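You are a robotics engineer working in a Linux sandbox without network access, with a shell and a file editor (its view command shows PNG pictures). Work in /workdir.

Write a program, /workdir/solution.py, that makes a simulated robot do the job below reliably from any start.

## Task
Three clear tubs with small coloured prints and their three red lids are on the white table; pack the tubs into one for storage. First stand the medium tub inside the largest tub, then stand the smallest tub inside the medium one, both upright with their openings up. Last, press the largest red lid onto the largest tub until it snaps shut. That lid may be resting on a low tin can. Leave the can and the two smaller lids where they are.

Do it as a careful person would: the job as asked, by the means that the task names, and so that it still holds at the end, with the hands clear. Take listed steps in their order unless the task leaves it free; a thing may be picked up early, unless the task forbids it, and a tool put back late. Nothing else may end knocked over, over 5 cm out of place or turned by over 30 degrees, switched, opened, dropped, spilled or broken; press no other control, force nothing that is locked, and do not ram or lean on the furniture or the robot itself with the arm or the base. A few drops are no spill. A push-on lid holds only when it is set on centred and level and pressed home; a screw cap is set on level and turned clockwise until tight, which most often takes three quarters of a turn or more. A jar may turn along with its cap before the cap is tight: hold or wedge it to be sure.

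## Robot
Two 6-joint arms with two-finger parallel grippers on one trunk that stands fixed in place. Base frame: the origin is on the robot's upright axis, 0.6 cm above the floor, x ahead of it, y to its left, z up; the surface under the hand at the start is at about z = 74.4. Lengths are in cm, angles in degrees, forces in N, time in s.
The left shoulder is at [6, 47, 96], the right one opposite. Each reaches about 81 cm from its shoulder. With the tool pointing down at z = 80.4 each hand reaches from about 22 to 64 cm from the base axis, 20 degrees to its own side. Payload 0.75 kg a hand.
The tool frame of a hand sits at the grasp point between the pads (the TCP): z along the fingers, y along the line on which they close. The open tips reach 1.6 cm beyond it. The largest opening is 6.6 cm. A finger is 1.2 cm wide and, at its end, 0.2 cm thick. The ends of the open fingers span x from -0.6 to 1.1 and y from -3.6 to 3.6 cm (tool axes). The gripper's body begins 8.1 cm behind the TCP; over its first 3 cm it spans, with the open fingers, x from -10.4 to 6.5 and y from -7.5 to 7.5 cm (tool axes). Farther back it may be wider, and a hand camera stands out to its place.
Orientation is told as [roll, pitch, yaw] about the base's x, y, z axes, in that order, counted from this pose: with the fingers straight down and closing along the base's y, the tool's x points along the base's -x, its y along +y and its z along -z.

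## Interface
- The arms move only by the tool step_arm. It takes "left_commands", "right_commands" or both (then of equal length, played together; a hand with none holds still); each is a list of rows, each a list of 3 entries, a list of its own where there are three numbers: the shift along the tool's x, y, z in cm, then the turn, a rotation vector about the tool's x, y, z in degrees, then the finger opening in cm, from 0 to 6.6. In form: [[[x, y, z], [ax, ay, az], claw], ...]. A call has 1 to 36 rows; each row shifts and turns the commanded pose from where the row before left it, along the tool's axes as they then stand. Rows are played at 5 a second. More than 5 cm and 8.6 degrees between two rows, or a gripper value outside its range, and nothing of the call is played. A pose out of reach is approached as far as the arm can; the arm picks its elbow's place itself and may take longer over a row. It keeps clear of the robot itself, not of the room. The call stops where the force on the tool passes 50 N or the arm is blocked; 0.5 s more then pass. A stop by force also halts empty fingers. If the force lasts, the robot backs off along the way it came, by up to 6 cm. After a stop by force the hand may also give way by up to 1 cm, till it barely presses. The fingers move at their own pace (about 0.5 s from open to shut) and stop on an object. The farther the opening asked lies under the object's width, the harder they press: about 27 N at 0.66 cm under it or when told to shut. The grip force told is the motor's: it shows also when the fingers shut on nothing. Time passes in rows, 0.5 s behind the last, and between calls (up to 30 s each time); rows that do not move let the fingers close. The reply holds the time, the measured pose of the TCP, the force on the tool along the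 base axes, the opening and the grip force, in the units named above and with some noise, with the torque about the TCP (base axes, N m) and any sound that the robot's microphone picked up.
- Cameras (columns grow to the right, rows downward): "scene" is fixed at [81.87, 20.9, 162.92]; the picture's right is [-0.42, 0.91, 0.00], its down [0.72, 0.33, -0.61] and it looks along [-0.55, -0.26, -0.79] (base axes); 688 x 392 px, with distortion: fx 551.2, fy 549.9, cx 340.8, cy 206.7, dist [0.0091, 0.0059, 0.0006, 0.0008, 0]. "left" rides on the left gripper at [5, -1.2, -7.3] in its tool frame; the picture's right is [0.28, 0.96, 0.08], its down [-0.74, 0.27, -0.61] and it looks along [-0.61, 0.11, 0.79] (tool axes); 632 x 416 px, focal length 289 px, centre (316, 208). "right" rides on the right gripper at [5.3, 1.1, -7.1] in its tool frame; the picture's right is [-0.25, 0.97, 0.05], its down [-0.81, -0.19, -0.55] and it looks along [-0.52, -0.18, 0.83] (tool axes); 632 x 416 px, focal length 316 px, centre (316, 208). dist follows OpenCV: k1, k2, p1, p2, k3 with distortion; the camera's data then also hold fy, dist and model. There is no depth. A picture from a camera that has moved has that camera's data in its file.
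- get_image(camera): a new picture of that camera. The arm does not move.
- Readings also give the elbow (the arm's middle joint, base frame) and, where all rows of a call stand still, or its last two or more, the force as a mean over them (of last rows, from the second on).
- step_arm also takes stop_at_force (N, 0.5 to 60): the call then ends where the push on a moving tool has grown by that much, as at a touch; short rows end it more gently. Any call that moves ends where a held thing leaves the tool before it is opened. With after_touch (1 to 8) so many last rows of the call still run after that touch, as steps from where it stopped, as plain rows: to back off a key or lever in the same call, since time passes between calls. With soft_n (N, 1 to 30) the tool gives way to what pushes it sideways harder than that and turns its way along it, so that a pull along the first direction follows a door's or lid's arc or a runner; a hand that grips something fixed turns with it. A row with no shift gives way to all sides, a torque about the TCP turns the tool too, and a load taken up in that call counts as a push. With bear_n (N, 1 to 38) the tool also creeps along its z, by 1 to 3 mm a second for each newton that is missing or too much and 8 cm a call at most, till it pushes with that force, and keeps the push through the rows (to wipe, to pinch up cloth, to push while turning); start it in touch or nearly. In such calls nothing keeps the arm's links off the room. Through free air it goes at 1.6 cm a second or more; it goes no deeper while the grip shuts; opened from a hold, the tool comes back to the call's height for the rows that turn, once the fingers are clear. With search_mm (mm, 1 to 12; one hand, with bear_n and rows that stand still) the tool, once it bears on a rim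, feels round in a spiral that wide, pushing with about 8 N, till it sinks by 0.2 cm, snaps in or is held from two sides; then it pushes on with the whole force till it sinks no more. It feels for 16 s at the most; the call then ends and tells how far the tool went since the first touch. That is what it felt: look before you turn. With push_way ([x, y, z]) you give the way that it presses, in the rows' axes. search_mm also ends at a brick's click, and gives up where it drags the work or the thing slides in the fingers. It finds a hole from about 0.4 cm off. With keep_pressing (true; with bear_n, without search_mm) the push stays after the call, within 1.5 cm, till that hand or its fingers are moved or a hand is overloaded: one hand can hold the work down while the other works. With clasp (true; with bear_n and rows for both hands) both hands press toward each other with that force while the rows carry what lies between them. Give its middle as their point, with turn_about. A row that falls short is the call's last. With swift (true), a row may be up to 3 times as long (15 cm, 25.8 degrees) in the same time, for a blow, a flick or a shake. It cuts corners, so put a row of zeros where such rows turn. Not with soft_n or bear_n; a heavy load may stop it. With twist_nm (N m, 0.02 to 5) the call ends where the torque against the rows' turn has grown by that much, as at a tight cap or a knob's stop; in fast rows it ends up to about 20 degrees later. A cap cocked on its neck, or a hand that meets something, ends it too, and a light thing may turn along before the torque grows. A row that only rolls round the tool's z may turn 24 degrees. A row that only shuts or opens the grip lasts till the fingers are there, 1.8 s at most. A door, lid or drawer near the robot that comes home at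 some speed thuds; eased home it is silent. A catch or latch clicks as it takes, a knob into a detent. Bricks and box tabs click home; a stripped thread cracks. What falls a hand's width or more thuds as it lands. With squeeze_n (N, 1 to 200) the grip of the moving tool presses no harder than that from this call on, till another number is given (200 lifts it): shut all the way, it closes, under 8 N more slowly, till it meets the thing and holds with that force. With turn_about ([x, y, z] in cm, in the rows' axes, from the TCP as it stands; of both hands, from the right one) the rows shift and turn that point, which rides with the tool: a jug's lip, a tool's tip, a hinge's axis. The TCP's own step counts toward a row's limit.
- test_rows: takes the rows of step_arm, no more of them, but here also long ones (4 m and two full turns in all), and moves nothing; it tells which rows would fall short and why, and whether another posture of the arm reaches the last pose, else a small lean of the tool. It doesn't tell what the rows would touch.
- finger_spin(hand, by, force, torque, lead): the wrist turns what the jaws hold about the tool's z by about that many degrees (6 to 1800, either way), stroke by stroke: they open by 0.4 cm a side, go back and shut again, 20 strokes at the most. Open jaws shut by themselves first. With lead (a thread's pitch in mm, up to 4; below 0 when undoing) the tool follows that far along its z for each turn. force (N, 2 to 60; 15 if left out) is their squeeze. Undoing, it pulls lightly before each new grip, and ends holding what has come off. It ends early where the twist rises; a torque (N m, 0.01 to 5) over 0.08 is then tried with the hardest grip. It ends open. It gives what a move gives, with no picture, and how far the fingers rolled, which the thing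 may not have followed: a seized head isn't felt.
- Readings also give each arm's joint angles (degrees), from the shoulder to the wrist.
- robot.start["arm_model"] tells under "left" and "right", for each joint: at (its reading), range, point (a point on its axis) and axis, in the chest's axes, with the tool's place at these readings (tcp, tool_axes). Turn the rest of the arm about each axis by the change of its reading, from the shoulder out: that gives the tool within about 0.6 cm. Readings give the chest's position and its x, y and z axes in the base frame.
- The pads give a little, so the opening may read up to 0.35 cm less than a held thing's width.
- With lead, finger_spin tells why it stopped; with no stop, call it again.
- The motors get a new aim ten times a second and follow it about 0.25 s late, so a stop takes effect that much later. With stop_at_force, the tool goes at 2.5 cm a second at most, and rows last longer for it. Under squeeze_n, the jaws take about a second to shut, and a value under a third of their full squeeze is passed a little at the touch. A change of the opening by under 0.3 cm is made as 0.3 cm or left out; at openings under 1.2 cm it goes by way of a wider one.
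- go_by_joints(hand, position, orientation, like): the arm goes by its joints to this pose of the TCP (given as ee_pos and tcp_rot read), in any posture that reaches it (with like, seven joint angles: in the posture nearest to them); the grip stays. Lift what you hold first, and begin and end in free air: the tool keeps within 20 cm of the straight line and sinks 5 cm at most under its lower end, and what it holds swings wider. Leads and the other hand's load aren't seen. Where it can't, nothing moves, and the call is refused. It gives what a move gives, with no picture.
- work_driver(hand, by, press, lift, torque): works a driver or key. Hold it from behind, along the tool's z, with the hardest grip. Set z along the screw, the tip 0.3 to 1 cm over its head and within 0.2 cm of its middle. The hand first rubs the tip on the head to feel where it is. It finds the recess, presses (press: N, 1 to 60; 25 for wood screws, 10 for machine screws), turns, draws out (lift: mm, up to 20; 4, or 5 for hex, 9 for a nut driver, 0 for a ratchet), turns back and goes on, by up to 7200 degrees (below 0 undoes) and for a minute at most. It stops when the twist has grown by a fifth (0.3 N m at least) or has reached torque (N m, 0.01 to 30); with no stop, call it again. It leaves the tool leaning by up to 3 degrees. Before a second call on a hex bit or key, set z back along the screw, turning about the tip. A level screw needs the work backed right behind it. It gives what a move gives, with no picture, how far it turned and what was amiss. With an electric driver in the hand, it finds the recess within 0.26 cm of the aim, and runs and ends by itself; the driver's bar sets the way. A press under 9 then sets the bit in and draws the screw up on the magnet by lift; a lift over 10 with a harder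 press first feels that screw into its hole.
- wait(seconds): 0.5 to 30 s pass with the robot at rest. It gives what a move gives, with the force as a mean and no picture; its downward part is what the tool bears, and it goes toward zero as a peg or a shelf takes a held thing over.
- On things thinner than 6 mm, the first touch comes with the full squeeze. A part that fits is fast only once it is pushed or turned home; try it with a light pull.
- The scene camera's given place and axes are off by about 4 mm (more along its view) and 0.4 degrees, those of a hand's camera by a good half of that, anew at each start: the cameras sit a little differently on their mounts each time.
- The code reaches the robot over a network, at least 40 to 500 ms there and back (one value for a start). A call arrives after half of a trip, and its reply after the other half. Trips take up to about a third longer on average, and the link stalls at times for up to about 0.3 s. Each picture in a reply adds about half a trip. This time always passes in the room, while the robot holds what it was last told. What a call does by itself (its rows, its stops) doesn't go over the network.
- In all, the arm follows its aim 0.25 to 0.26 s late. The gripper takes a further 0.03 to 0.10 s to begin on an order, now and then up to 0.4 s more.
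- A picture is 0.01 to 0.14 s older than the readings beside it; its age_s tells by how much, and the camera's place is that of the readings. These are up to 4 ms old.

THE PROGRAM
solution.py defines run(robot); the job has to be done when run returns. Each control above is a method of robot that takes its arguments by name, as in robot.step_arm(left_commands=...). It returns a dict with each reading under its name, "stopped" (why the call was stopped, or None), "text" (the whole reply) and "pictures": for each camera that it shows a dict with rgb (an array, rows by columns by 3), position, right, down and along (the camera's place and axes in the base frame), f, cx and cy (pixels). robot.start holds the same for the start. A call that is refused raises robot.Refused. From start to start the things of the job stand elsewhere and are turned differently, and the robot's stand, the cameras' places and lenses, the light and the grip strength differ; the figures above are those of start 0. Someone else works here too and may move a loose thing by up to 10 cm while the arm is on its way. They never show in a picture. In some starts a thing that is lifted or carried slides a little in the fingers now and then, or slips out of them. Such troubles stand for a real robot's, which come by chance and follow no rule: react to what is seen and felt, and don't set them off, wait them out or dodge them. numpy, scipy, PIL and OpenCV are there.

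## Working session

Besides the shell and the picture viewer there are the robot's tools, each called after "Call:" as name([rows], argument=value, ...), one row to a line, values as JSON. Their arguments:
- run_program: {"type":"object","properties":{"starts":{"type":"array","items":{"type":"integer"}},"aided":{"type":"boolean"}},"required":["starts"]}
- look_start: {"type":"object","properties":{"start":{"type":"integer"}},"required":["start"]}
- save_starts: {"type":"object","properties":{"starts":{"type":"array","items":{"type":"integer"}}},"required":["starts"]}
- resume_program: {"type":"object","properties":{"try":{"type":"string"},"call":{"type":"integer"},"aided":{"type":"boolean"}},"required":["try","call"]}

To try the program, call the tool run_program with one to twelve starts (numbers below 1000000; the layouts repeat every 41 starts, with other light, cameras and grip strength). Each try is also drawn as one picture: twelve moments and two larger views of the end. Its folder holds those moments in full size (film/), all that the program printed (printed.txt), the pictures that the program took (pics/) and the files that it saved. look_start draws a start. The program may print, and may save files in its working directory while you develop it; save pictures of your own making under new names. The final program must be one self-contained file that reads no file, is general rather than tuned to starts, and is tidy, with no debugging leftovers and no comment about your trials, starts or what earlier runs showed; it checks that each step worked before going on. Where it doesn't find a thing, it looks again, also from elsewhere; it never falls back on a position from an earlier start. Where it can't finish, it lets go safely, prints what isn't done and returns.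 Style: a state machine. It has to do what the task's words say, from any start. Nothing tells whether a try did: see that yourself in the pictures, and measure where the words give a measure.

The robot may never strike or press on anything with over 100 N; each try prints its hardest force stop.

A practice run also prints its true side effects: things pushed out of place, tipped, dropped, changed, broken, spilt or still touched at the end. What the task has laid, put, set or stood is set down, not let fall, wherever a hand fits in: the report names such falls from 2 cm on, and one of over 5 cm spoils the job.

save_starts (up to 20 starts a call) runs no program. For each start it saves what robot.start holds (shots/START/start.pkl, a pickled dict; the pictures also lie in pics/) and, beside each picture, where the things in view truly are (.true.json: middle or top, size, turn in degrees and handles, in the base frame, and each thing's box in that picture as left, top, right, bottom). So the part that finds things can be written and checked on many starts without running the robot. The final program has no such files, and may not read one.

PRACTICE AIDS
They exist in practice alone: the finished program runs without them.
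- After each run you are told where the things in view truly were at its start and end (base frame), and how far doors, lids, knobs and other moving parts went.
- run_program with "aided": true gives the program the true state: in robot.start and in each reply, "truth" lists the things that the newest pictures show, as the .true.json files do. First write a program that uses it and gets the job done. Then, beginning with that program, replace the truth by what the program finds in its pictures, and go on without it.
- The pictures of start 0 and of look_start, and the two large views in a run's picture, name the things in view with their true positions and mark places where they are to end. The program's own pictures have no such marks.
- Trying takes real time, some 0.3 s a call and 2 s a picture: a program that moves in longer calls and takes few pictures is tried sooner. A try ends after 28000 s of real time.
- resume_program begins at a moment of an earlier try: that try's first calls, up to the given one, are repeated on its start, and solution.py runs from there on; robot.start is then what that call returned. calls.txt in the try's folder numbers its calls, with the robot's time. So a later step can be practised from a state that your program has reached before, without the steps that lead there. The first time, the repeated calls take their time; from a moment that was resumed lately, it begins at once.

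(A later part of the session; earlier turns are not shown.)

```bash
cd /workdir; wc -l src/*.py; ls dev; cat dev/mk.sh; cat dev/dbg.txt
```

```text
  117 src/p1_base.py
  335 src/p2_vision.py
   98 src/p3_room.py
  252 src/p4_arm.py
  217 src/p5_plan.py
  430 src/p6_job.py
 1449 total
D.npy
a1.py
a10.py
a11.py
a12.py
a2.py
a3.py
a4.py
a5.py
a6.py
a7.py
a8.py
a9.py
b1.py
b2.py
b3.py
b4.py
b5.py
b6.py
b7.py
c1.py
c2.py
c3.py
c4.py
c5.py
common.py
dbg.txt
e1.py
e2.py
e3.py
e4.py
ed.py
g0.png
g12.png
g18.png
g6.png
gr.py
kin.py
lay.pkl
lay.py
ld.py
leads.pkl
lib0.py
lib1.py
mk.sh
r1.py
sheet.py
sm.py
src_v1
src_v2
t.png
t2.png
vis0.py
vis1.py
w.npy
x1.py
x1.txt
# mk.sh [extra python text]  -> development build
cd /workdir; cat src/p*.py dev/dbg.txt > solution.py; printf '%s\n' "$1" >> solution.py; python3 -c "import solution"


# ---- development layer ----
import pickle, traceback
np.set_printoptions(precision=2, suppress=True, linewidth=250)
_LOG, _REC, _T = [], [], {}
def trace(*a, record=None):
    _LOG.append(' '.join(str(round(float(x), 2) if isinstance(x, (float, np.floating)) else x) for x in a).replace('array', '').replace('np.float64', ''))
    if record: _REC.append(record)
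def TRUE(kind):
    t = _T.get(kind.name.replace(' tub', ' printed tub'))
    return '' if t is None else f"| true {t['centre'][:2]} {t['centre'][2] - t['size'][2] / 2 + kind.height:.1f} tilt {t['tilt']}"
_see, _see_held = see, see_held
def see(view, kind, guess, leeway, *a):
    d = _see(view, kind, guess, leeway, *a)
    _REC.append(('see', view.n, kind.name, tuple(guess), tuple(leeway), None, d and tuple(d), dict(_T)))
    return d
def see_held(view, kind, guess, pinch):
    d = _see_held(view, kind, guess, pinch)
    _REC.append(('see', view.n, kind.name, tuple(guess), None, pinch, d and tuple(d), dict(_T)))
    return d
def ERR(inward): return 0
_vinit = View.__init__
def _vi(s, picture, shift=0.0):
    _vinit(s, picture, shift); s.n = sum(r[0] == 'view' for r in _REC); _REC.append(('view', dict(s.__dict__))); _LOG.append(f'  view {s.n}')
View.__init__ = _vi
class _Proxy:
    def __init__(s, r): s.r = r; s.start = r.start; s.Refused = r.Refused; s.note(r.start)
    def note(s, x):
        for t in x.get('truth') or []: _T[t['name']] = t
        extra = [l for l in x['text'].split('\n') if not l.startswith(('left_', 'right_', 'chest', 'time', 'every row')) and 'joints allow' not in l]
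        if extra and not x.get('pictures'): _LOG.append('  TEXT ' + ' / '.join(extra)[:300])
        return x
    def __getattr__(s, n): return lambda **k: s.note(getattr(s.r, n)(**k))
def run(robot):
    try: MAIN(_Proxy(robot))
    except Exception: _LOG.append(traceback.format_exc()); raise
    finally: open('trace.txt', 'w').write('\n'.join(_LOG) + '\n'); pickle.dump(_REC, open('rec.pkl', 'wb'))
def MAIN(robot): Job(robot).run()
def mini(robot, side, opening=0):
    h = Hand.__new__(Hand); h.link = Link(robot); h.side = side; h.shoulder = np.array([6, 47 if side == "left" else -47, 96.]); h.camera_shift = np.zeros(3); h.opening = opening
    h.lags = np.array([[-0.18, -2.7, -0.7, -0.1, -0.3, -0.2], [0.18, -0.1, 0.1, 0.1, 0.25, 0.2]]); h.command = h.joints + h.lags[1] * h.lag_scale(h.joints); return h
```

```bash
cd /workdir; cat src/p6_job.py
```

```text
# ------------------------------------------------------------------------------------------------
# The job
# ------------------------------------------------------------------------------------------------

PARKED = np.array([0.0, 24, 32, 0, 0, 0])  # station: drawn in, and higher than anything on the table
NESTED = {MEDIUM: FLOOR + MEDIUM.height - LARGE.height,  # where each rim ends, counted from the large tub's
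          SMALL: 2 * FLOOR + SMALL.height - LARGE.height,
          LID: LID_RESTING}
ROUGH = Leeway(4.5, 1.3, 7.0)  # for a thing that was last seen from elsewhere
NEAR = Leeway(1.5, 0.8, 4.0)   # ... from a little farther off
CLOSE = Leeway(1.0, 0.4, 2.0)  # ... from almost here
HOOKING = ((SLANT, 1.2, 0.5), (SLANT, 1.0, -0.3), (SLANT, 0.55, -0.35), (SLANT, 0.1, -0.35), (SLANT, -0.35, -0.35),
           (5.0, -0.45, -0.4))  # the lid's slant, how far it lies beyond its seat, and how far above it
PRESSES = (0, 5, 9)            # the force with which the lid is rubbed about before each try to snap it
PATIENCE = 16                  # setbacks after which the job is given up


class Job:
    """The state machine. Each state is a method that returns the next one; a Setback leads to recover > plan.

    begin > survey (> search) > plan (> scout) > approach > grasp > carry, and from there
      with a tub:          nest (> peer) > inspect > plan
      with the lid:        lay_lid > press > finish
      for the other hand:  put_down > plan
    """

    def __init__(self, robot):
        self.link = Link(robot)
        self.hands = [Hand(self.link, side) for side in ("left", "right")]
        self.room = Room()
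        self.places = {}  # kind: where it was last seen lying
        self.nested = {}  # kind: how far off centre it stands in the large tub
        self.planner = Planner(self.hands, self.room, self.places)
        self.todo = [MEDIUM, SMALL, LID]
        self.leads, self.doubts = [], []
        self.hand = self.hands[0]          # the one at work
        self.mishap = self.hand.pose.place  # where that hand was when something last went wrong
        self.transfer = self.hold = self.source = None
        self.mouth = self.beside = None  # the large rim as seen from right above; a pose to see it past the load
        self.table_measured = self.may_be_inside = False
        self.presses = []  # the ways of pressing that are still to be tried on the laid lid

    def run(self):
        state, setbacks = self.begin, 0
        while state:
            trace('STATE', state.__name__, self.link.reply['time'])
            try:
                state = state()
            except (Setback, self.link.robot.Refused) as setback:
                print(f"{state.__name__}: {setback}")
                trace('SETBACK', state.__name__, str(setback))
                setbacks += 1
                state = self.recover if setbacks < PATIENCE else self.give_up if setbacks < PATIENCE + 3 else None
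        self.report()

    def report(self):
        steps = {MEDIUM: "the medium tub is not in the large one", SMALL: "the small tub is not in the medium one",
                 LID: "the large lid is not snapped on"}
        print("Not done: " + "; ".join(steps[kind] for kind in self.todo) if self.todo
              else "Done: the tubs are nested and the lid is snapped on.")

    @property
    def kind(self):
        return self.todo[0]

    # -- moving and looking --

    def travel(self, hand, station, load=SPREAD):
        route = self.planner.route(hand, hand.station, station, load)
        trace('  route', len(route), station)
        hand.follow(route)

    def park(self, but=None):
        for hand in self.hands:
            if hand is not but and stride(hand.station, PARKED) > 1:
                self.travel(hand, PARKED)

    def reach_out(self, hand, station):
        """Bring an empty hand to a station with its fingers open, the other hand being out of the way."""
        self.park(but=hand)
        self.hand, hand.opening = hand, FINGERS_OPEN
        self.travel(hand, station)

    def point_at(self, disc):
        """Bring the better hand to look at a disc, ready to touch its centre; gives the hold and yaw for that."""
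        for hold, yaw in self.planner.pointings(disc)[:4]:
            station = hold.hand.station_for(hold.viewing(hold.pose(disc, yaw), STANDOFF))
            self.park(but=hold.hand)
            if hold.hand.accepts([station]):
                self.reach_out(hold.hand, station)
                return hold, yaw
        raise Setback("no hand gets there")

    def look(self, kind, leeway, view=None):
        """Measure a thing anew with the camera of the hand at work; the tubs inside the large one stand in for it."""
        view, guess = view or self.hand.view(), self.places.pop(kind)
        if leeway is ROUGH:
            guess = Disc(guess.centre)
            leeway = leeway._replace(depth=4.5 if kind is LID else leeway.depth + (not self.table_measured))
        disc = see(view, kind, guess, leeway)
        for inner, offset in self.nested.items():
            if kind is LARGE and disc is None:
                rim = see(view, inner, guess.raised(NESTED[inner]).moved(offset), leeway)
                disc = rim and rim.raised(-NESTED[inner]).moved(-offset)
                trace('  INNER', inner.name, disc is not None)
        if disc is None:
            self.doubts.append((kind, guess.centre))
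            self.planner.shun(self.hand.pose)
            raise Setback(f"the {kind.name} is not seen where it was")
        self.places[kind] = disc
        trace('  saw', kind.name, disc.centre, np.degrees(disc.axis[:2]), TRUE(kind))
        return disc

    def stands_inside(self, kind, view):
        """Whether a tub stands level and at its full depth in the large one, as just measured in the same view."""
        middle = self.places[LARGE].raised(NESTED[kind])
        disc = see(view, kind, middle, Leeway(LARGE.radius - kind.radius, 0.5, 4.0))
        trace('  inside', kind.name, None if disc is None else (disc.centre - middle.centre, angle(disc.axis, middle.axis)), TRUE(kind))
        if disc:
            self.nested[kind] = (disc.centre - middle.centre) * [1, 1, 0]
        return disc is not None

    def check_hold(self, view=None):
        """Make sure that the thing is still between the fingers, and measure how it lies there now."""
        if self.hand.reading("width") < 0.1:
            raise Setback(f"the {self.kind.name} is not in the fingers")
        pose, planned = self.hand.pose, self.transfer.hold
        disc = see_held(view or self.hand.view(), self.kind, pose.to_base(planned.disc), pose.place + pose.axes @ planned.pinch)
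        trace('  held', None if disc is None else (pose.to_tool(disc).centre - planned.disc.centre, np.degrees(pose.to_tool(disc).axis - planned.disc.axis)), TRUE(self.kind))
        if disc is not None:
            self.hold = planned._replace(disc=pose.to_tool(disc))

    def seated(self):
        """The tool's pose when the held thing is in its place in or on the large tub."""
        pose = self.hold.pose(self.mouth.raised(SIGHT), self.transfer.place_yaw)
        return pose.moved((NESTED[self.kind] - SIGHT) * UP)

    def let_go(self, opening, rest):
        """Open the fingers a little and draw them up off the rim, seeing that the thing stays where it is to rest."""
        hand, kind, held, low = self.hand, self.kind, self.hold.disc, self.hand.pose
        hand.grip(opening)
        self.hold = None
        for _ in range(4):
            hand.glide(low.moved(3 * UP), 0.2)
            view = hand.view()
            stays = see(view, kind, rest, Leeway(1.2, 0.5, 5.0))
            trace('  stays', stays and stays.centre - rest.centre, 'follows', see(view, kind, hand.pose.to_base(held), Leeway(0.8, 0.7, 10.0)) is not None, TRUE(kind))
            if stays or not see(view, kind, hand.pose.to_base(held), Leeway(0.8, 0.7, 10.0)):
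                return
            hand.glide(low.moved(0.5 * UP), 0.2, touching=True)
            hand.wriggle()
        raise Setback(f"the {kind.name} clings to a finger")

    def set_down(self, disc, yaw):
        """Lower the held thing from above a disc onto it, and let go."""
        self.hand.glide(self.hold.pose(disc.raised(0.5), yaw), 0.3, touching=True)
        self.places[self.kind] = disc
        self.let_go(2.0, disc)

    def get_clear(self):
        """Set back what the hand at work still holds, and raise it off the things."""
        hand = self.hand
        for each in self.hands:
            if not each.anchored:
                each.anchor()
        if self.hold and hand.reading("width") > 0.1:
            kind, yaw = self.kind, self.transfer.pick_yaw
            hand.glide(hand.pose.moved(self.planner.hover(kind, hand.pose.to_base(self.hold.disc))), 0.3)
            above = self.hold.pose(self.source, yaw).moved(self.planner.lift(kind, self.source))
            self.travel(hand, hand.station_for(above), self.hold.balls(kind))
            self.check_hold()
            self.set_down(self.source, yaw)
        self.hold = None
        if hand.pose.place[2] < TABLE + 14:
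            hand.grip(max(hand.opening, 1.5))
            hand.glide(hand.pose.moved(5 * UP), 0.3)

    def adopt_leads(self):
        """Give each missing thing its best lead that no other thing takes; tells whether the next step can start."""
        def worth(lead):
            return lead.score - 0.25 * sum(k is lead.kind and apart(c, lead.centre) < 3 for k, c in self.doubts)

        for lead in sorted(self.leads, key=worth, reverse=True):
            wanted = lead.kind in (LARGE, *self.todo) and lead.kind not in self.places and worth(lead) > 0.7
            if wanted and all(LID in (kind, lead.kind) or apart(disc.centre, lead.centre) > kind.radius + 2
                              for kind, disc in self.places.items()):
                self.places[lead.kind] = Disc(lead.centre + (self.planner.table - TABLE) * UP)
                trace('  lead', lead.kind.name, lead.centre, worth(lead), TRUE(lead.kind))
        self.room.measure(self.places)
        return LARGE in self.places and self.kind in self.places

    # -- states --

    def begin(self):
        self.get_clear()
        return self.survey

    def survey(self):
        """Look at the whole table with the arms out of the way."""
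        self.park()
        pictures = [self.link.picture("scene")] + [self.link.robot.start["pictures"]["scene"]] * (not self.leads)
        self.leads = []
        for view in map(View, pictures):
            ground = find_ground(view)
            if ground:
                self.room.carve(view, ground)
            self.leads += [*tub_leads(view, ground), *lid_leads(view)]
        return self.plan if self.adopt_leads() else self.search

    def search(self):
        """Look for what the fixed camera does not show from high over the table, with the hands' cameras."""
        def remoteness(lookout):
            hand, station = lookout
            pose = hand.pose_at(hand.joints_at(station))
            return apart(pose.place - 15 * pose.axes[:, 0], self.mishap)

        lookouts = [(hand, np.array([bearing * np.sign(hand.shoulder[1]), out, 32, 0, 0, 0]))
                    for hand in self.hands for bearing in (-60, -25, 10, 45, 80, 115) for out in (24, 42)]
        for hand, station in sorted(lookouts, key=remoteness):
            self.reach_out(hand, station)
            view = hand.view()
            self.leads += [*tub_leads(view), *lid_leads(view)]
            if self.adopt_leads():
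                return self.plan
        self.doubts.clear()
        self.may_be_inside = self.kind is not LID
        raise Setback(f"the {(self.kind if LARGE in self.places else LARGE).name} is nowhere to be seen")

    def plan(self):
        """Choose the hand, the hold and the goal for the next thing."""
        kind, planner = self.kind, self.planner
        if kind not in self.places or LARGE not in self.places:
            return self.peer if self.may_be_inside and LARGE in self.places else self.survey
        if self.presses:
            return self.press
        source, goal = Disc(self.places[kind].centre), Disc(self.places[LARGE].centre).raised(NESTED[kind])
        options = [] if LARGE in planner.around(source) else planner.transfers(kind, source, goal, True)
        if not options or options[0].cost > 4:
            taken = [lead.centre for lead in self.leads if lead.kind is LID] + [d.centre for d in self.places.values()]
            options = sorted(options + planner.relays(kind, source, goal, taken), key=lambda o: o.cost)
        for option in options[:6]:
            hold, pick = option.hold, option.hold.pose(source, option.pick_yaw)
            self.park(but=hold.hand)
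            trace('  option', hold.hand.side, option.cost, hold.lean, hold.disc.centre, hold.hand.station_for(pick), option.goal.centre)
            if hold.hand.accepts([hold.hand.station_for(pose) for pose in (hold.viewing(pick, STANDOFF), pick.moved(-0.5 * UP))]):
                self.transfer = option
                return self.scout if option.goal is goal else self.approach
        del self.places[kind]
        self.doubts.append((kind, source.centre))
        raise Setback(f"no hand can bring the {kind.name} to the large tub")

    def scout(self):
        """Measure the large tub with the empty hand from the very pose in which the load will hide it.

        The hand's true axes are some degrees off their readings, so only a look from that pose is exact.
        """
        kind, hold, yaw = self.kind, self.transfer.hold, self.transfer.place_yaw
        hand = hold.hand
        self.reach_out(hand, hand.station_for(hold.viewing(hold.pose(self.transfer.goal, yaw), STANDOFF)))
        rim = self.look(LARGE, ROUGH)
        if apart(rim.centre, self.transfer.goal.centre) > 2.5:
            return self.plan
        hand.glide(hold.pose(rim.raised(SIGHT + 1.5), yaw))
        rim = self.look(LARGE, NEAR)
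        hand.glide(hold.pose(rim.raised(SIGHT), yaw), 0.4)
        view = hand.view()
        self.mouth = self.look(LARGE, CLOSE, view)
        for inner in self.nested:
            self.stands_inside(inner, view)
        self.beside = hold.aside(hold.pose(self.mouth, yaw).moved(self.planner.hover(kind, self.mouth)), peek(kind))
        hand.glide(self.beside)
        self.look(LARGE, NEAR)
        return self.approach

    def approach(self):
        """Come down over the thing's rim, looking again at each stage."""
        kind, hold, yaw = self.kind, self.transfer.hold, self.transfer.pick_yaw
        hand = hold.hand
        self.reach_out(hand, hand.station_for(hold.viewing(hold.pose(Disc(self.places[kind].centre), yaw), STANDOFF)))
        disc = self.look(kind, ROUGH)
        hand.glide(hold.viewing(hold.pose(disc.raised(2), yaw), 4))
        disc = self.look(kind, NEAR)
        hand.opening = kind.opening
        hand.glide(hold.pose(disc.raised(SIGHT), yaw), 0.4)
        self.source = self.look(kind, CLOSE)
        return self.grasp

    def grasp(self):
        """Pinch the rim and lift the thing."""
        kind, hand = self.kind, self.hand
        pose = self.transfer.hold.pose(self.source.raised(SIGHT), self.transfer.pick_yaw).moved(-SIGHT * UP)
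        if kind is LID:
            hand.glide(pose.moved(-0.2 * UP), 0.15, touching=True)
            hand.relax()
            trace('  touch', hand.pose.place - pose.place)
        else:
            self.planner.table, self.table_measured = self.source.centre[2] - kind.height, True
            hand.glide(pose, 0.25, touching=True)
        if hand.pose.place[2] > pose.place[2] + 0.6:
            raise Setback(f"the fingers do not get down over the {kind.name}")
        hand.grip(0.0)
        if not 0.1 < hand.reading("width") < 1.2:
            raise Setback(f"the fingers missed the rim of the {kind.name}")
        self.hold = self.transfer.hold
        del self.places[kind]
        hand.glide(pose.moved(self.planner.lift(kind, self.source)), 0.5)
        self.check_hold()
        return self.carry

    def carry(self):
        """Take the thing to beside the large tub and see that this has stayed put, or to over its spot on the table."""
        kind, hand, hold, goal = self.kind, self.hand, self.hold, self.transfer.goal
        if LARGE not in self.planner.around(goal):
            above = hold.pose(goal, self.transfer.place_yaw).moved(self.planner.hover(kind, goal))
            self.travel(hand, hand.station_for(above), hold.balls(kind))
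            return self.put_down
        self.may_be_inside = kind is not LID
        self.travel(hand, hand.station_for(self.beside), hold.balls(kind))
        view, before = hand.view(), self.places[LARGE]
        self.check_hold(view)
        shift = apart(self.look(LARGE, NEAR, view).centre, before.centre)
        trace('  SHIFT', shift)
        if shift > 0.8:
            raise Setback("the large tub has moved")
        return self.lay_lid if kind is LID else self.nest

    def put_down(self):
        """Set the thing down where it can be taken again."""
        self.check_hold()
        self.set_down(self.transfer.goal, self.transfer.place_yaw)
        return self.plan

    def nest(self):
        """Lower the tub into the large one, off centre by the room that the outer finger needs."""
        kind, hand = self.kind, self.hand
        offset = self.nested.get(MEDIUM, np.zeros(3))
        rims = {LARGE: self.mouth} | {k: self.mouth.raised(NESTED[k]).moved(offset) for k in self.nested}
        entry = kind.height + 1.5 - NESTED[kind]
        hand.glide(self.seated().moved(offset + entry * UP), 0.5)
        self.check_hold()
        low = self.seated().moved(offset)
        shift = self.hold.berth(kind, low, rims)
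        low = low.moved(shift * [1, 1, 0])
        hand.settle(low.moved((entry - 0.7) * UP), 0.3, 2)
        hand.glide(low.moved((shift[2] + 1.8) * UP), 0.3, touching=True)
        hand.glide(low.moved(shift[2] * UP), 0.2, touching=True)
        trace('  low', hand.pose.place - low.place - shift[2] * UP, self.check_hold(), TRUE(LARGE))
        self.let_go(1.0, self.mouth.raised(NESTED[kind]).moved(offset))
        hand.opening = FINGERS_OPEN
        hand.glide(self.transfer.hold.viewing(hand.pose, 6))
        return self.inspect

    def peer(self):
        """Bring a camera over the large tub, in which a tub that is lost from sight may have ended."""
        self.may_be_inside = False
        self.point_at(Disc(self.places[LARGE].centre))
        return self.inspect

    def inspect(self):
        """See that the tub stands level on the bottom of the one around it."""
        view = self.hand.view()
        self.look(LARGE, NEAR._replace(reach=2.5) if self.may_be_inside else ROUGH, view)
        if not self.stands_inside(self.kind, view):
            self.planner.shun(self.hand.pose)
            raise Setback(f"the {self.kind.name} is not seen inside the large tub")
        self.may_be_inside = False
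        self.todo.pop(0)
        return self.plan

    def lay_lid(self):
        """Hook the slanted lid's far edge over the rim, which centres it, and lower it like a hinged one."""
        hand = self.hand
        hand.glide(self.hold.slanted(self.seated(), SLANT).moved(1.5 * (UP + self.hold.inward(hand.pose))), 0.4)
        self.check_hold()
        self.link.snapped = False
        seated = self.seated()
        inward = unit((seated.axes @ (self.hold.disc.centre - self.hold.pinch)) * [1, 1, 0])
        sideways, stray = np.cross(UP, inward), 0.0
        for slant, beyond, height in HOOKING:
            pose = self.hold.slanted(seated, slant).moved(beyond * inward + height * UP)
            hand.glide(pose.moved(-stray * sideways + ERR(inward)), 0.1, touching=True)
            stray += 0.6 * (hand.pose.place - pose.place) @ sideways
            trace('  HOOK', slant, beyond, (hand.pose.place - pose.place) @ np.array([inward, sideways, UP]).T, inward, hand.view() and TRUE(LID), TRUE(LARGE))
        self.places[LARGE] = self.mouth.moved(-0.5 * inward)
        self.places[LID] = self.places[LARGE].raised(LID_RESTING)
        self.presses = list(PRESSES)
        self.let_go(1.8, self.places[LID])
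        trace('  LAID', hand.view() and TRUE(LID), TRUE(LARGE))
        return self.press

    def press(self):
        """Push the lid's middle down with shut fingers until it snaps; rubbing it about lets it find the rim."""
        hold, yaw = self.point_at(Disc(self.places[LID].centre))
        hand, lid = self.hand, self.look(LID, ROUGH)
        if lid.centre[2] < self.planner.table + LARGE.height - 1.5:
            self.presses.clear()
            raise Setback("the lid is not on the tub")
        self.places[LARGE] = lid.raised(-LID_RESTING)
        rubbing = self.presses.pop(0)
        hand.glide(hold.viewing(hold.pose(lid.raised(2), yaw), 4))
        lid = self.look(LID, NEAR)
        hand.opening = 0.0
        hand.glide(hold.pose(lid.raised(1.5), yaw), 0.4)
        hand.glide(hold.pose(lid.raised(-LID.bite), yaw), 0.2, touching=True)
        if rubbing:
            hand.rub(rubbing)
            trace('  NUDGED', hand.view() and TRUE(LID), TRUE(LARGE))
        hand.push_home()
        trace('  AFTER', hand.view() and TRUE(LID), TRUE(LARGE), int(self.link.snapped))
        if not self.link.snapped:
            raise Setback("the lid does not snap")
        self.todo.pop(0)
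        return self.finish

    def finish(self):
        self.park()

    def recover(self):
        """Get the hand clear and start the step afresh."""
        self.mishap = self.hand.pose.place
        self.get_clear()
        return self.plan

    def give_up(self):
        self.get_clear()
        return self.finish


def run(robot):
    Job(robot).run()
```

```bash
cd /workdir; cat src/p1_base.py src/p4_arm.py
```

```text
"""Nest three clear tubs and snap the largest red lid onto the largest tub.

Lengths are in cm, angles in degrees and forces in N, in the robot's base frame.
The file runs from geometry over vision, the arm and the planner to the state machine (class Job).
"""
from typing import NamedTuple

import cv2
import numpy as np
from scipy import ndimage as ndi
from scipy.optimize import least_squares
from scipy.spatial.transform import Rotation as Rot

# ------------------------------------------------------------------------------------------------
# Things and geometry
# ------------------------------------------------------------------------------------------------

UP = np.array([0.0, 0.0, 1.0])
TABLE = 75.0  # rough height at which searches begin; the hand cameras measure every working height
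TALL = 25.0   # how high a bystander on the table is taken to be at the most


class Kind(NamedTuple):
    """A round thing, described by the rim on which the fingers pinch it."""
    name: str
    radius: float   # of the rim's middle line
    height: float   # of the rim above the thing's foot
    bite: float     # how far below the rim the fingertips grip
    opening: float  # of the fingers while they come down


LARGE = Kind("large tub", 5.63, 6.7, 1.0, 3.0)
MEDIUM = Kind("medium tub", 4.68, 5.5, 0.95, 3.0)
SMALL = Kind("small tub", 3.53, 4.3, 0.95, 3.0)
LID = Kind("large lid", 5.68, 1.0, 0.5, 4.2)
TUBS = (LARGE, MEDIUM, SMALL)
FLOOR = 0.3                                            # thickness of a tub's bottom
LID_OUTLINE = ((6.05, -1.0), (6.0, -0.15), (5.85, 0))  # radius and height of the lid's edges
LID_RESTING = 0.8                                      # top of a loose, seated lid above the tub's rim


class Disc(NamedTuple):
    """Where a rim lies: its centre and the unit vector of its axis."""
    centre: np.ndarray
    axis: np.ndarray = UP

    def moved(self, shift):
        return Disc(self.centre + shift, self.axis)

    def raised(self, height):
        return self.moved(height * self.axis)


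class Pose(NamedTuple):
    """Place and axes (as columns) of a tool; both may carry leading batch dimensions."""
    place: np.ndarray
    axes: np.ndarray

    def moved(self, shift):
        return Pose(self.place + shift, self.axes)

    def backed(self, distance):
        return self.moved(-distance * self.axes[..., 2])

    def to_tool(self, disc):
        return Disc((disc.centre - self.place) @ self.axes, disc.axis @ self.axes)

    def to_base(self, disc):
        return Disc(self.place + self.axes @ disc.centre, self.axes @ disc.axis)


def norm(vectors):
    return np.linalg.norm(vectors, axis=-1)


def unit(vectors):
    return vectors / np.maximum(norm(vectors), 1e-9)[..., None]


def apart(a, b):
    """Distance between places as seen from above."""
    return norm(a[..., :2] - b[..., :2])


def angle(a, b):
    return np.degrees(np.arccos(np.clip(a @ b, -1, 1)))


def wrap(degrees):
    return (degrees + 180) % 360 - 180


def turn(order, *angles):
    return Rot.from_euler(order, np.stack(np.broadcast_arrays(*angles), -1), degrees=True).as_matrix()


def swing(a, b):
    """The smallest rotation that takes the unit vector a to b."""
    return Rot.from_rotvec(unit(np.cross(a, b)) * angle(a, b), degrees=True).as_matrix()


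def spokes(count, axis=UP):
    """Unit vectors all round an axis, or round each of many."""
    a = np.arange(count)[:, None] * 2 * np.pi / count
    u = unit(np.cross([0, 1, 0], axis))
    return np.cos(a) * u[..., None, :] + np.sin(a) * np.cross(axis, u)[..., None, :]


def span(half, step):
    n = int(round(half / step))
    return np.arange(-n, n + 1) * step


def lattice(*ranges):
    return np.stack(np.meshgrid(*ranges, indexing="ij"), -1).reshape(-1, len(ranges))


# ------------------------------------------------------------------------------------------------
# The arms
# ------------------------------------------------------------------------------------------------

UPPER_ARM, FOREARM, WRIST, ELBOW_OFFSET = 30.6, 30.0, 19.98, 11.3
DOWN = np.diag([-1.0, 1.0, -1.0])  # tool axes at zero roll, pitch and yaw
FLANGE = turn("zy", 0, -90) @ DOWN
JOINT_RANGE = np.array([[-170, -70, -10, -110, 16, -169], [170, 67, 165, 110, 122, 169]])  # a little inside the stops
REACH = 60.2  # of the wrist from the shoulder, with the elbow still slightly bent
COMPLIANCE = np.array([0.33, 0.33, 0.2, 0.45, 0.45, 0.45])  # degrees per N m
FINGERS_OPEN, SQUEEZE = 6.6, 18.0
HAND_BALLS = np.array([  # x, y, z in tool axes, and radius
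    [0.3, 0, 0.5, 1.3], [0.3, 0, -2, 2.4], [0, 0, -5.5, 3.8], [0, 5.5, -9.8, 2.5], [0, -5.5, -9.8, 2.5],
    [-7.6, 0, -10, 3.2], [-3, 0, -11.5, 3.5], [4, 0, -9.7, 2.8], [0, 0, -15, 4], [0, 0, -20, 4]])


class Setback(Exception):
    """A step did not work out as planned."""


class Arm:
    """Kinematics of one arm.

    A station gives a pose as the wrist's bearing, distance and height from the shoulder, the tool's roll and
    pitch, and its yaw against that bearing. Straight lines between stations keep a held thing level.
    """

    def __init__(self, shoulder):
        self.shoulder = shoulder

    def station_of(self, pose):
        x, y, z = np.moveaxis(pose.backed(WRIST).place - self.shoulder, -1, 0)
        roll, pitch, yaw = Rot.from_matrix(pose.axes @ DOWN).as_euler("xyz", degrees=True).T
        bearing = np.degrees(np.arctan2(y, x))
        return np.stack([bearing, np.hypot(x, y), z, roll, pitch, wrap(yaw - bearing)], -1)

    def station_for(self, pose):
        """The station of a pose, the tool being tipped about its grasp point if the wrist cannot get so far."""
        wrist = pose.backed(WRIST).place
        for _ in range(20):
            wrist = self.shoulder + unit(wrist - self.shoulder) * min(norm(wrist - self.shoulder), REACH)
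            wrist = pose.place + WRIST * unit(wrist - pose.place)
        if angle(pose.axes[:, 2], unit(pose.place - wrist)) > 12:
            raise Setback("a pose is out of reach")
        return self.station_of(Pose(pose.place, swing(pose.axes[:, 2], unit(pose.place - wrist)) @ pose.axes))

    @staticmethod
    def joints_at(station):
        bearing, out, up, roll, pitch, yaw = station.T
        reach, rise = np.hypot(out, up), np.degrees(np.arctan2(up, out))
        upper, fore = (rise + side * np.degrees(np.arccos(np.clip((a * a + reach ** 2 - b * b) / (2 * a * reach), -1, 1)))
                       for side, a, b in ((1, UPPER_ARM, FOREARM), (-1, FOREARM, UPPER_ARM)))
        wrist = Rot.from_matrix(turn("zy", 0, fore) @ turn("xyz", roll, pitch, yaw) @ DOWN @ FLANGE.T)
        arm = np.stack([bearing, 90 - ELBOW_OFFSET - upper, upper - fore + ELBOW_OFFSET], -1)
        return np.concatenate([arm, wrist.as_euler("XYX", degrees=True)], -1)

    def elbow_at(self, joints):
        return self.shoulder + UPPER_ARM * turn("ZY", joints[..., 0], joints[..., 1] + ELBOW_OFFSET - 90)[..., 0]

    def pose_at(self, joints):
        fore = turn("ZY", joints[..., 0], joints[..., 1] + joints[..., 2] - 90)
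        axes = fore @ turn("XYX", *joints.T[3:]) @ FLANGE
        return Pose(self.elbow_at(joints) + FOREARM * fore[..., 0] + WRIST * axes[..., 2], axes)

    def balls_at(self, joints, load):
        """Balls that cover the hand, its load (balls in tool axes) and the arm's links, for rows of joints."""
        pose, elbow, balls = self.pose_at(joints), self.elbow_at(joints), np.r_[HAND_BALLS, load]
        links = [elbow + (end - elbow) * share for end, shares in (
            (pose.backed(WRIST).place, np.arange(0, 1, 0.15)), (self.shoulder, (0.2, 0.4))) for share in shares]
        points = np.concatenate([pose.place[:, None] + balls[:, :3] @ pose.axes.swapaxes(1, 2), np.stack(links, 1)], 1)
        return points, np.r_[balls[:, 3], np.full(len(links), 3.5)]


def joint_margin(joints):
    return np.minimum(joints - JOINT_RANGE[0], JOINT_RANGE[1] - joints).min(-1)


def stride(a, b):
    """How many rows a straight move between two stations takes at full pace."""
    bearing, out, up, roll, pitch, yaw = b - a
    shift = norm([np.radians(bearing) * (max(a[1], b[1]) + 5), out, up])
    return max(shift / 2.5, norm([roll, pitch]) / 4, abs(yaw) / 7, abs(yaw + bearing) / 7)


def sweep(stations, pace=1.0):
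    """The stations of every row on the way through the given ones, the first included."""
    legs = [np.linspace(a, b, int(stride(a, b) / pace) + 2)[1:] for a, b in zip(stations, stations[1:])]
    return np.concatenate([[stations[0]], *legs])


class Link:
    """The robot, with its latest readings."""

    def __init__(self, robot):
        self.robot = robot
        self.reply = robot.start
        self.snapped = False  # whether a snap has been heard

    def call(self, control, **arguments):
        self.reply = getattr(self.robot, control)(**arguments)
        self.snapped |= "snap" in self.reply["text"]
        return self.reply

    def picture(self, camera):
        return self.robot.get_image(camera=camera)["pictures"][camera]


class Hand(Arm):
    """One arm in motion. Its soft joints trail their command, so each is led by the lag that it has shown."""

    def __init__(self, link, side):
        start = link.robot.start
        super().__init__(np.add(start["chest position"], start["arm_model"][side]["point"][1]))
        self.link, self.side = link, side
        self.camera_shift = camera_shift(View(start["pictures"][side]), self.pose)
        self.opening = FINGERS_OPEN
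        self.lags = np.array([[-0.18, -2.7, -0.7, -0.1, -0.3, -0.2], [0.18, -0.1, 0.1, 0.1, 0.25, 0.2]])
        self.command = self.joints
        self.anchored = False  # whether the command is known exactly

    def reading(self, name):
        return np.array(self.link.reply[f"{self.side}_{name}"], float)

    @property
    def pose(self):
        return Pose(self.reading("ee_pos"), turn("xyz", *self.reading("tcp_rot")) @ DOWN)

    @property
    def station(self):
        return self.station_of(self.pose)

    @property
    def joints(self):
        return self.joints_at(self.station)

    def view(self):
        return View(self.link.picture(self.side), self.pose.axes @ self.camera_shift)

    def anchor(self):
        """Rise a little by an absolute move, after which the commanded pose is known exactly."""
        pose = self.pose.moved(2 * UP)
        try:
            self.link.call("go_by_joints", hand=self.side, position=pose.place.tolist(),
                           orientation=self.reading("tcp_rot").tolist(), like=self.reading("joint angles").tolist())
        except self.link.robot.Refused:
            pose = self.pose
        self.command, self.anchored = self.joints_at(self.station_of(pose)), True

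    @staticmethod
    def lag_scale(joints):
        """The shoulder's lag grows with the arm's overhang; the other joints' lags stay as they are."""
        overhang = (UPPER_ARM * np.sin(np.radians(joints[..., 1] + ELBOW_OFFSET))
                    + FOREARM * np.sin(np.radians(joints[..., 1] + joints[..., 2])))
        return np.where(np.arange(6) == 1, overhang[..., None] / 55, 1.0)

    def rows_through(self, commands, longest=4.5, widest=8.0):
        """Rows from the present command through the given ones, cut into pieces that the robot accepts."""
        chain = [self.command]
        for joints in commands:
            a, b = self.pose_at(chain[-1]), self.pose_at(joints)
            swivel = np.degrees(Rot.from_matrix(a.axes.T @ b.axes).magnitude())
            pieces = int(max(norm(b.place - a.place) / longest, swivel / widest)) + 1
            chain += list(np.linspace(chain[-1], joints, pieces + 1)[1:])
        places, axes = self.pose_at(np.array(chain))
        shifts = np.einsum("nij,ni->nj", axes[:-1], np.diff(places, axis=0))
        turns = Rot.from_matrix(axes[:-1].swapaxes(1, 2) @ axes[1:]).as_rotvec(degrees=True)
        return [[s.tolist(), t.tolist(), float(self.opening)] for s, t in zip(shifts.round(6), turns.round(6))]

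    def accepts(self, stations):
        """Whether the robot itself finds a way through these stations in reach and clear of its body."""
        rows = self.rows_through(self.joints_at(sweep([self.station, *stations], 4.0))[1:], 99, 180)
        try:
            return "short" not in self.link.robot.test_rows(**{f"{self.side}_commands": rows})["text"]
        except self.link.robot.Refused:
            return True

    def play(self, commands, **options):
        rows = self.rows_through(commands)
        for first in range(0, len(rows), 36):
            reply = self.link.call("step_arm", **options, **{f"{self.side}_commands": rows[first:first + 36]})
            if reply["stopped"]:
                self.command, self.anchored = self.joints, False
                raise Setback(f"the {self.side} arm {reply['stopped']}")
            if "out of reach" in reply["text"]:
                self.anchor()
                raise Setback(f"the {self.side} arm fell short of its way")
        self.command = commands[-1]

    def follow(self, stations, pace=1.0, touching=False, load=0.0):
        """Move through stations. Unless the hand may be touching something, the lags are learned anew."""
        path = self.joints_at(sweep([self.station, *stations], pace))
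        if joint_margin(path[-1]) < -5:
            raise Setback(f"a pose is beyond the {self.side} arm")
        way = np.clip(np.diff(path, axis=0) / 0.05, -1, 1)
        lead = (self.lags.mean(0) + way * np.diff(self.lags, axis=0) / 2) * self.lag_scale(path[1:]) + load
        self.play([*(path[1:] + lead), path[-1] + lead[-1]])
        trace('  move', self.side, self.pose.place, 'err', self.pose.place - self.pose_at(path[-1]).place, 'lag', self.command - self.joints, 'way', way[-1].round(), 'F', self.reading('contact_force'), 'w', self.reading('width'), 'j4 %.0f' % path[-1, 2], record=('lag', path[-2], path[-1], self.command, self.joints, touching))
        if self.anchored and not touching:
            lag = (self.command - self.joints) / self.lag_scale(path[-1])
            self.lags += 0.5 * np.clip(lag - self.lags, -0.8, 0.8) * (way[-1] == [[-1], [1]])

    def glide(self, pose, pace=0.6, touching=False):
        self.follow([self.station_for(pose)], pace, touching)

    def settle(self, pose, tolerance, tries=4):
        """Go to a pose, and again until the readings are within the tolerance of it."""
        for _ in range(tries):
            self.glide(pose)
            if norm(self.pose.place - pose.place) < tolerance:
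                break

    def relax(self):
        """Command the pose that the arm is in, so that it no longer pushes."""
        self.play([self.joints + self.lags.mean(0) * self.lag_scale(self.joints)])

    def wriggle(self):
        """Roll to and fro about the fingers."""
        self.play([self.command + [0, 0, 0, 0, 0, roll] for roll in (6, -1, -7, 0, 7, 0, -6, 0)])

    def rub(self, force):
        """Go round a widening spiral and back to its middle, pushing down lightly."""
        middle, load = self.pose, self.yielding(force)
        ways = np.tile(spokes(8), (3, 1)) * np.interp(range(24), (0, 12, 20, 23), (0.4, 1.0, 1.0, 0))[:, None]
        self.follow([self.station_for(middle.moved(way)) for way in ways], 0.15, touching=True, load=load)

    def yielding(self, force):
        """How far the commands have to lie beyond the joints for the tool to push down with this force."""
        joints = self.joints
        levers = np.degrees(self.pose_at(joints - np.eye(6) / 2).place - self.pose_at(joints + np.eye(6) / 2).place)
        return COMPLIANCE * force * levers[:, 2] / 100

    def push_home(self):
        """Push down harder and harder until something snaps, gives way or the force is at its limit; then lift off."""
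        rest, touch, per_newton = self.command, self.pose, self.yielding(1)
        try:
            for force in (6, 10, 14, 18, 22, 26, 32, 40):
                self.play([rest + force * per_newton] * 2)
                trace('  press', force, self.pose.place - touch.place, self.reading('contact_force'), self.link.snapped)
                if self.link.snapped or self.pose.place[2] < touch.place[2] - 2:
                    break
        except Setback:
            self.anchor()
        else:
            self.play([(rest + self.command) / 2, rest])
        self.glide(touch.moved(2 * UP), 0.3)

    def grip(self, opening):
        self.opening = opening
        self.play([self.command] * 3, squeeze_n=SQUEEZE)
        trace('  grip', opening, self.pose.place, 'w', self.reading('width'), self.reading('gripper_force'))
```

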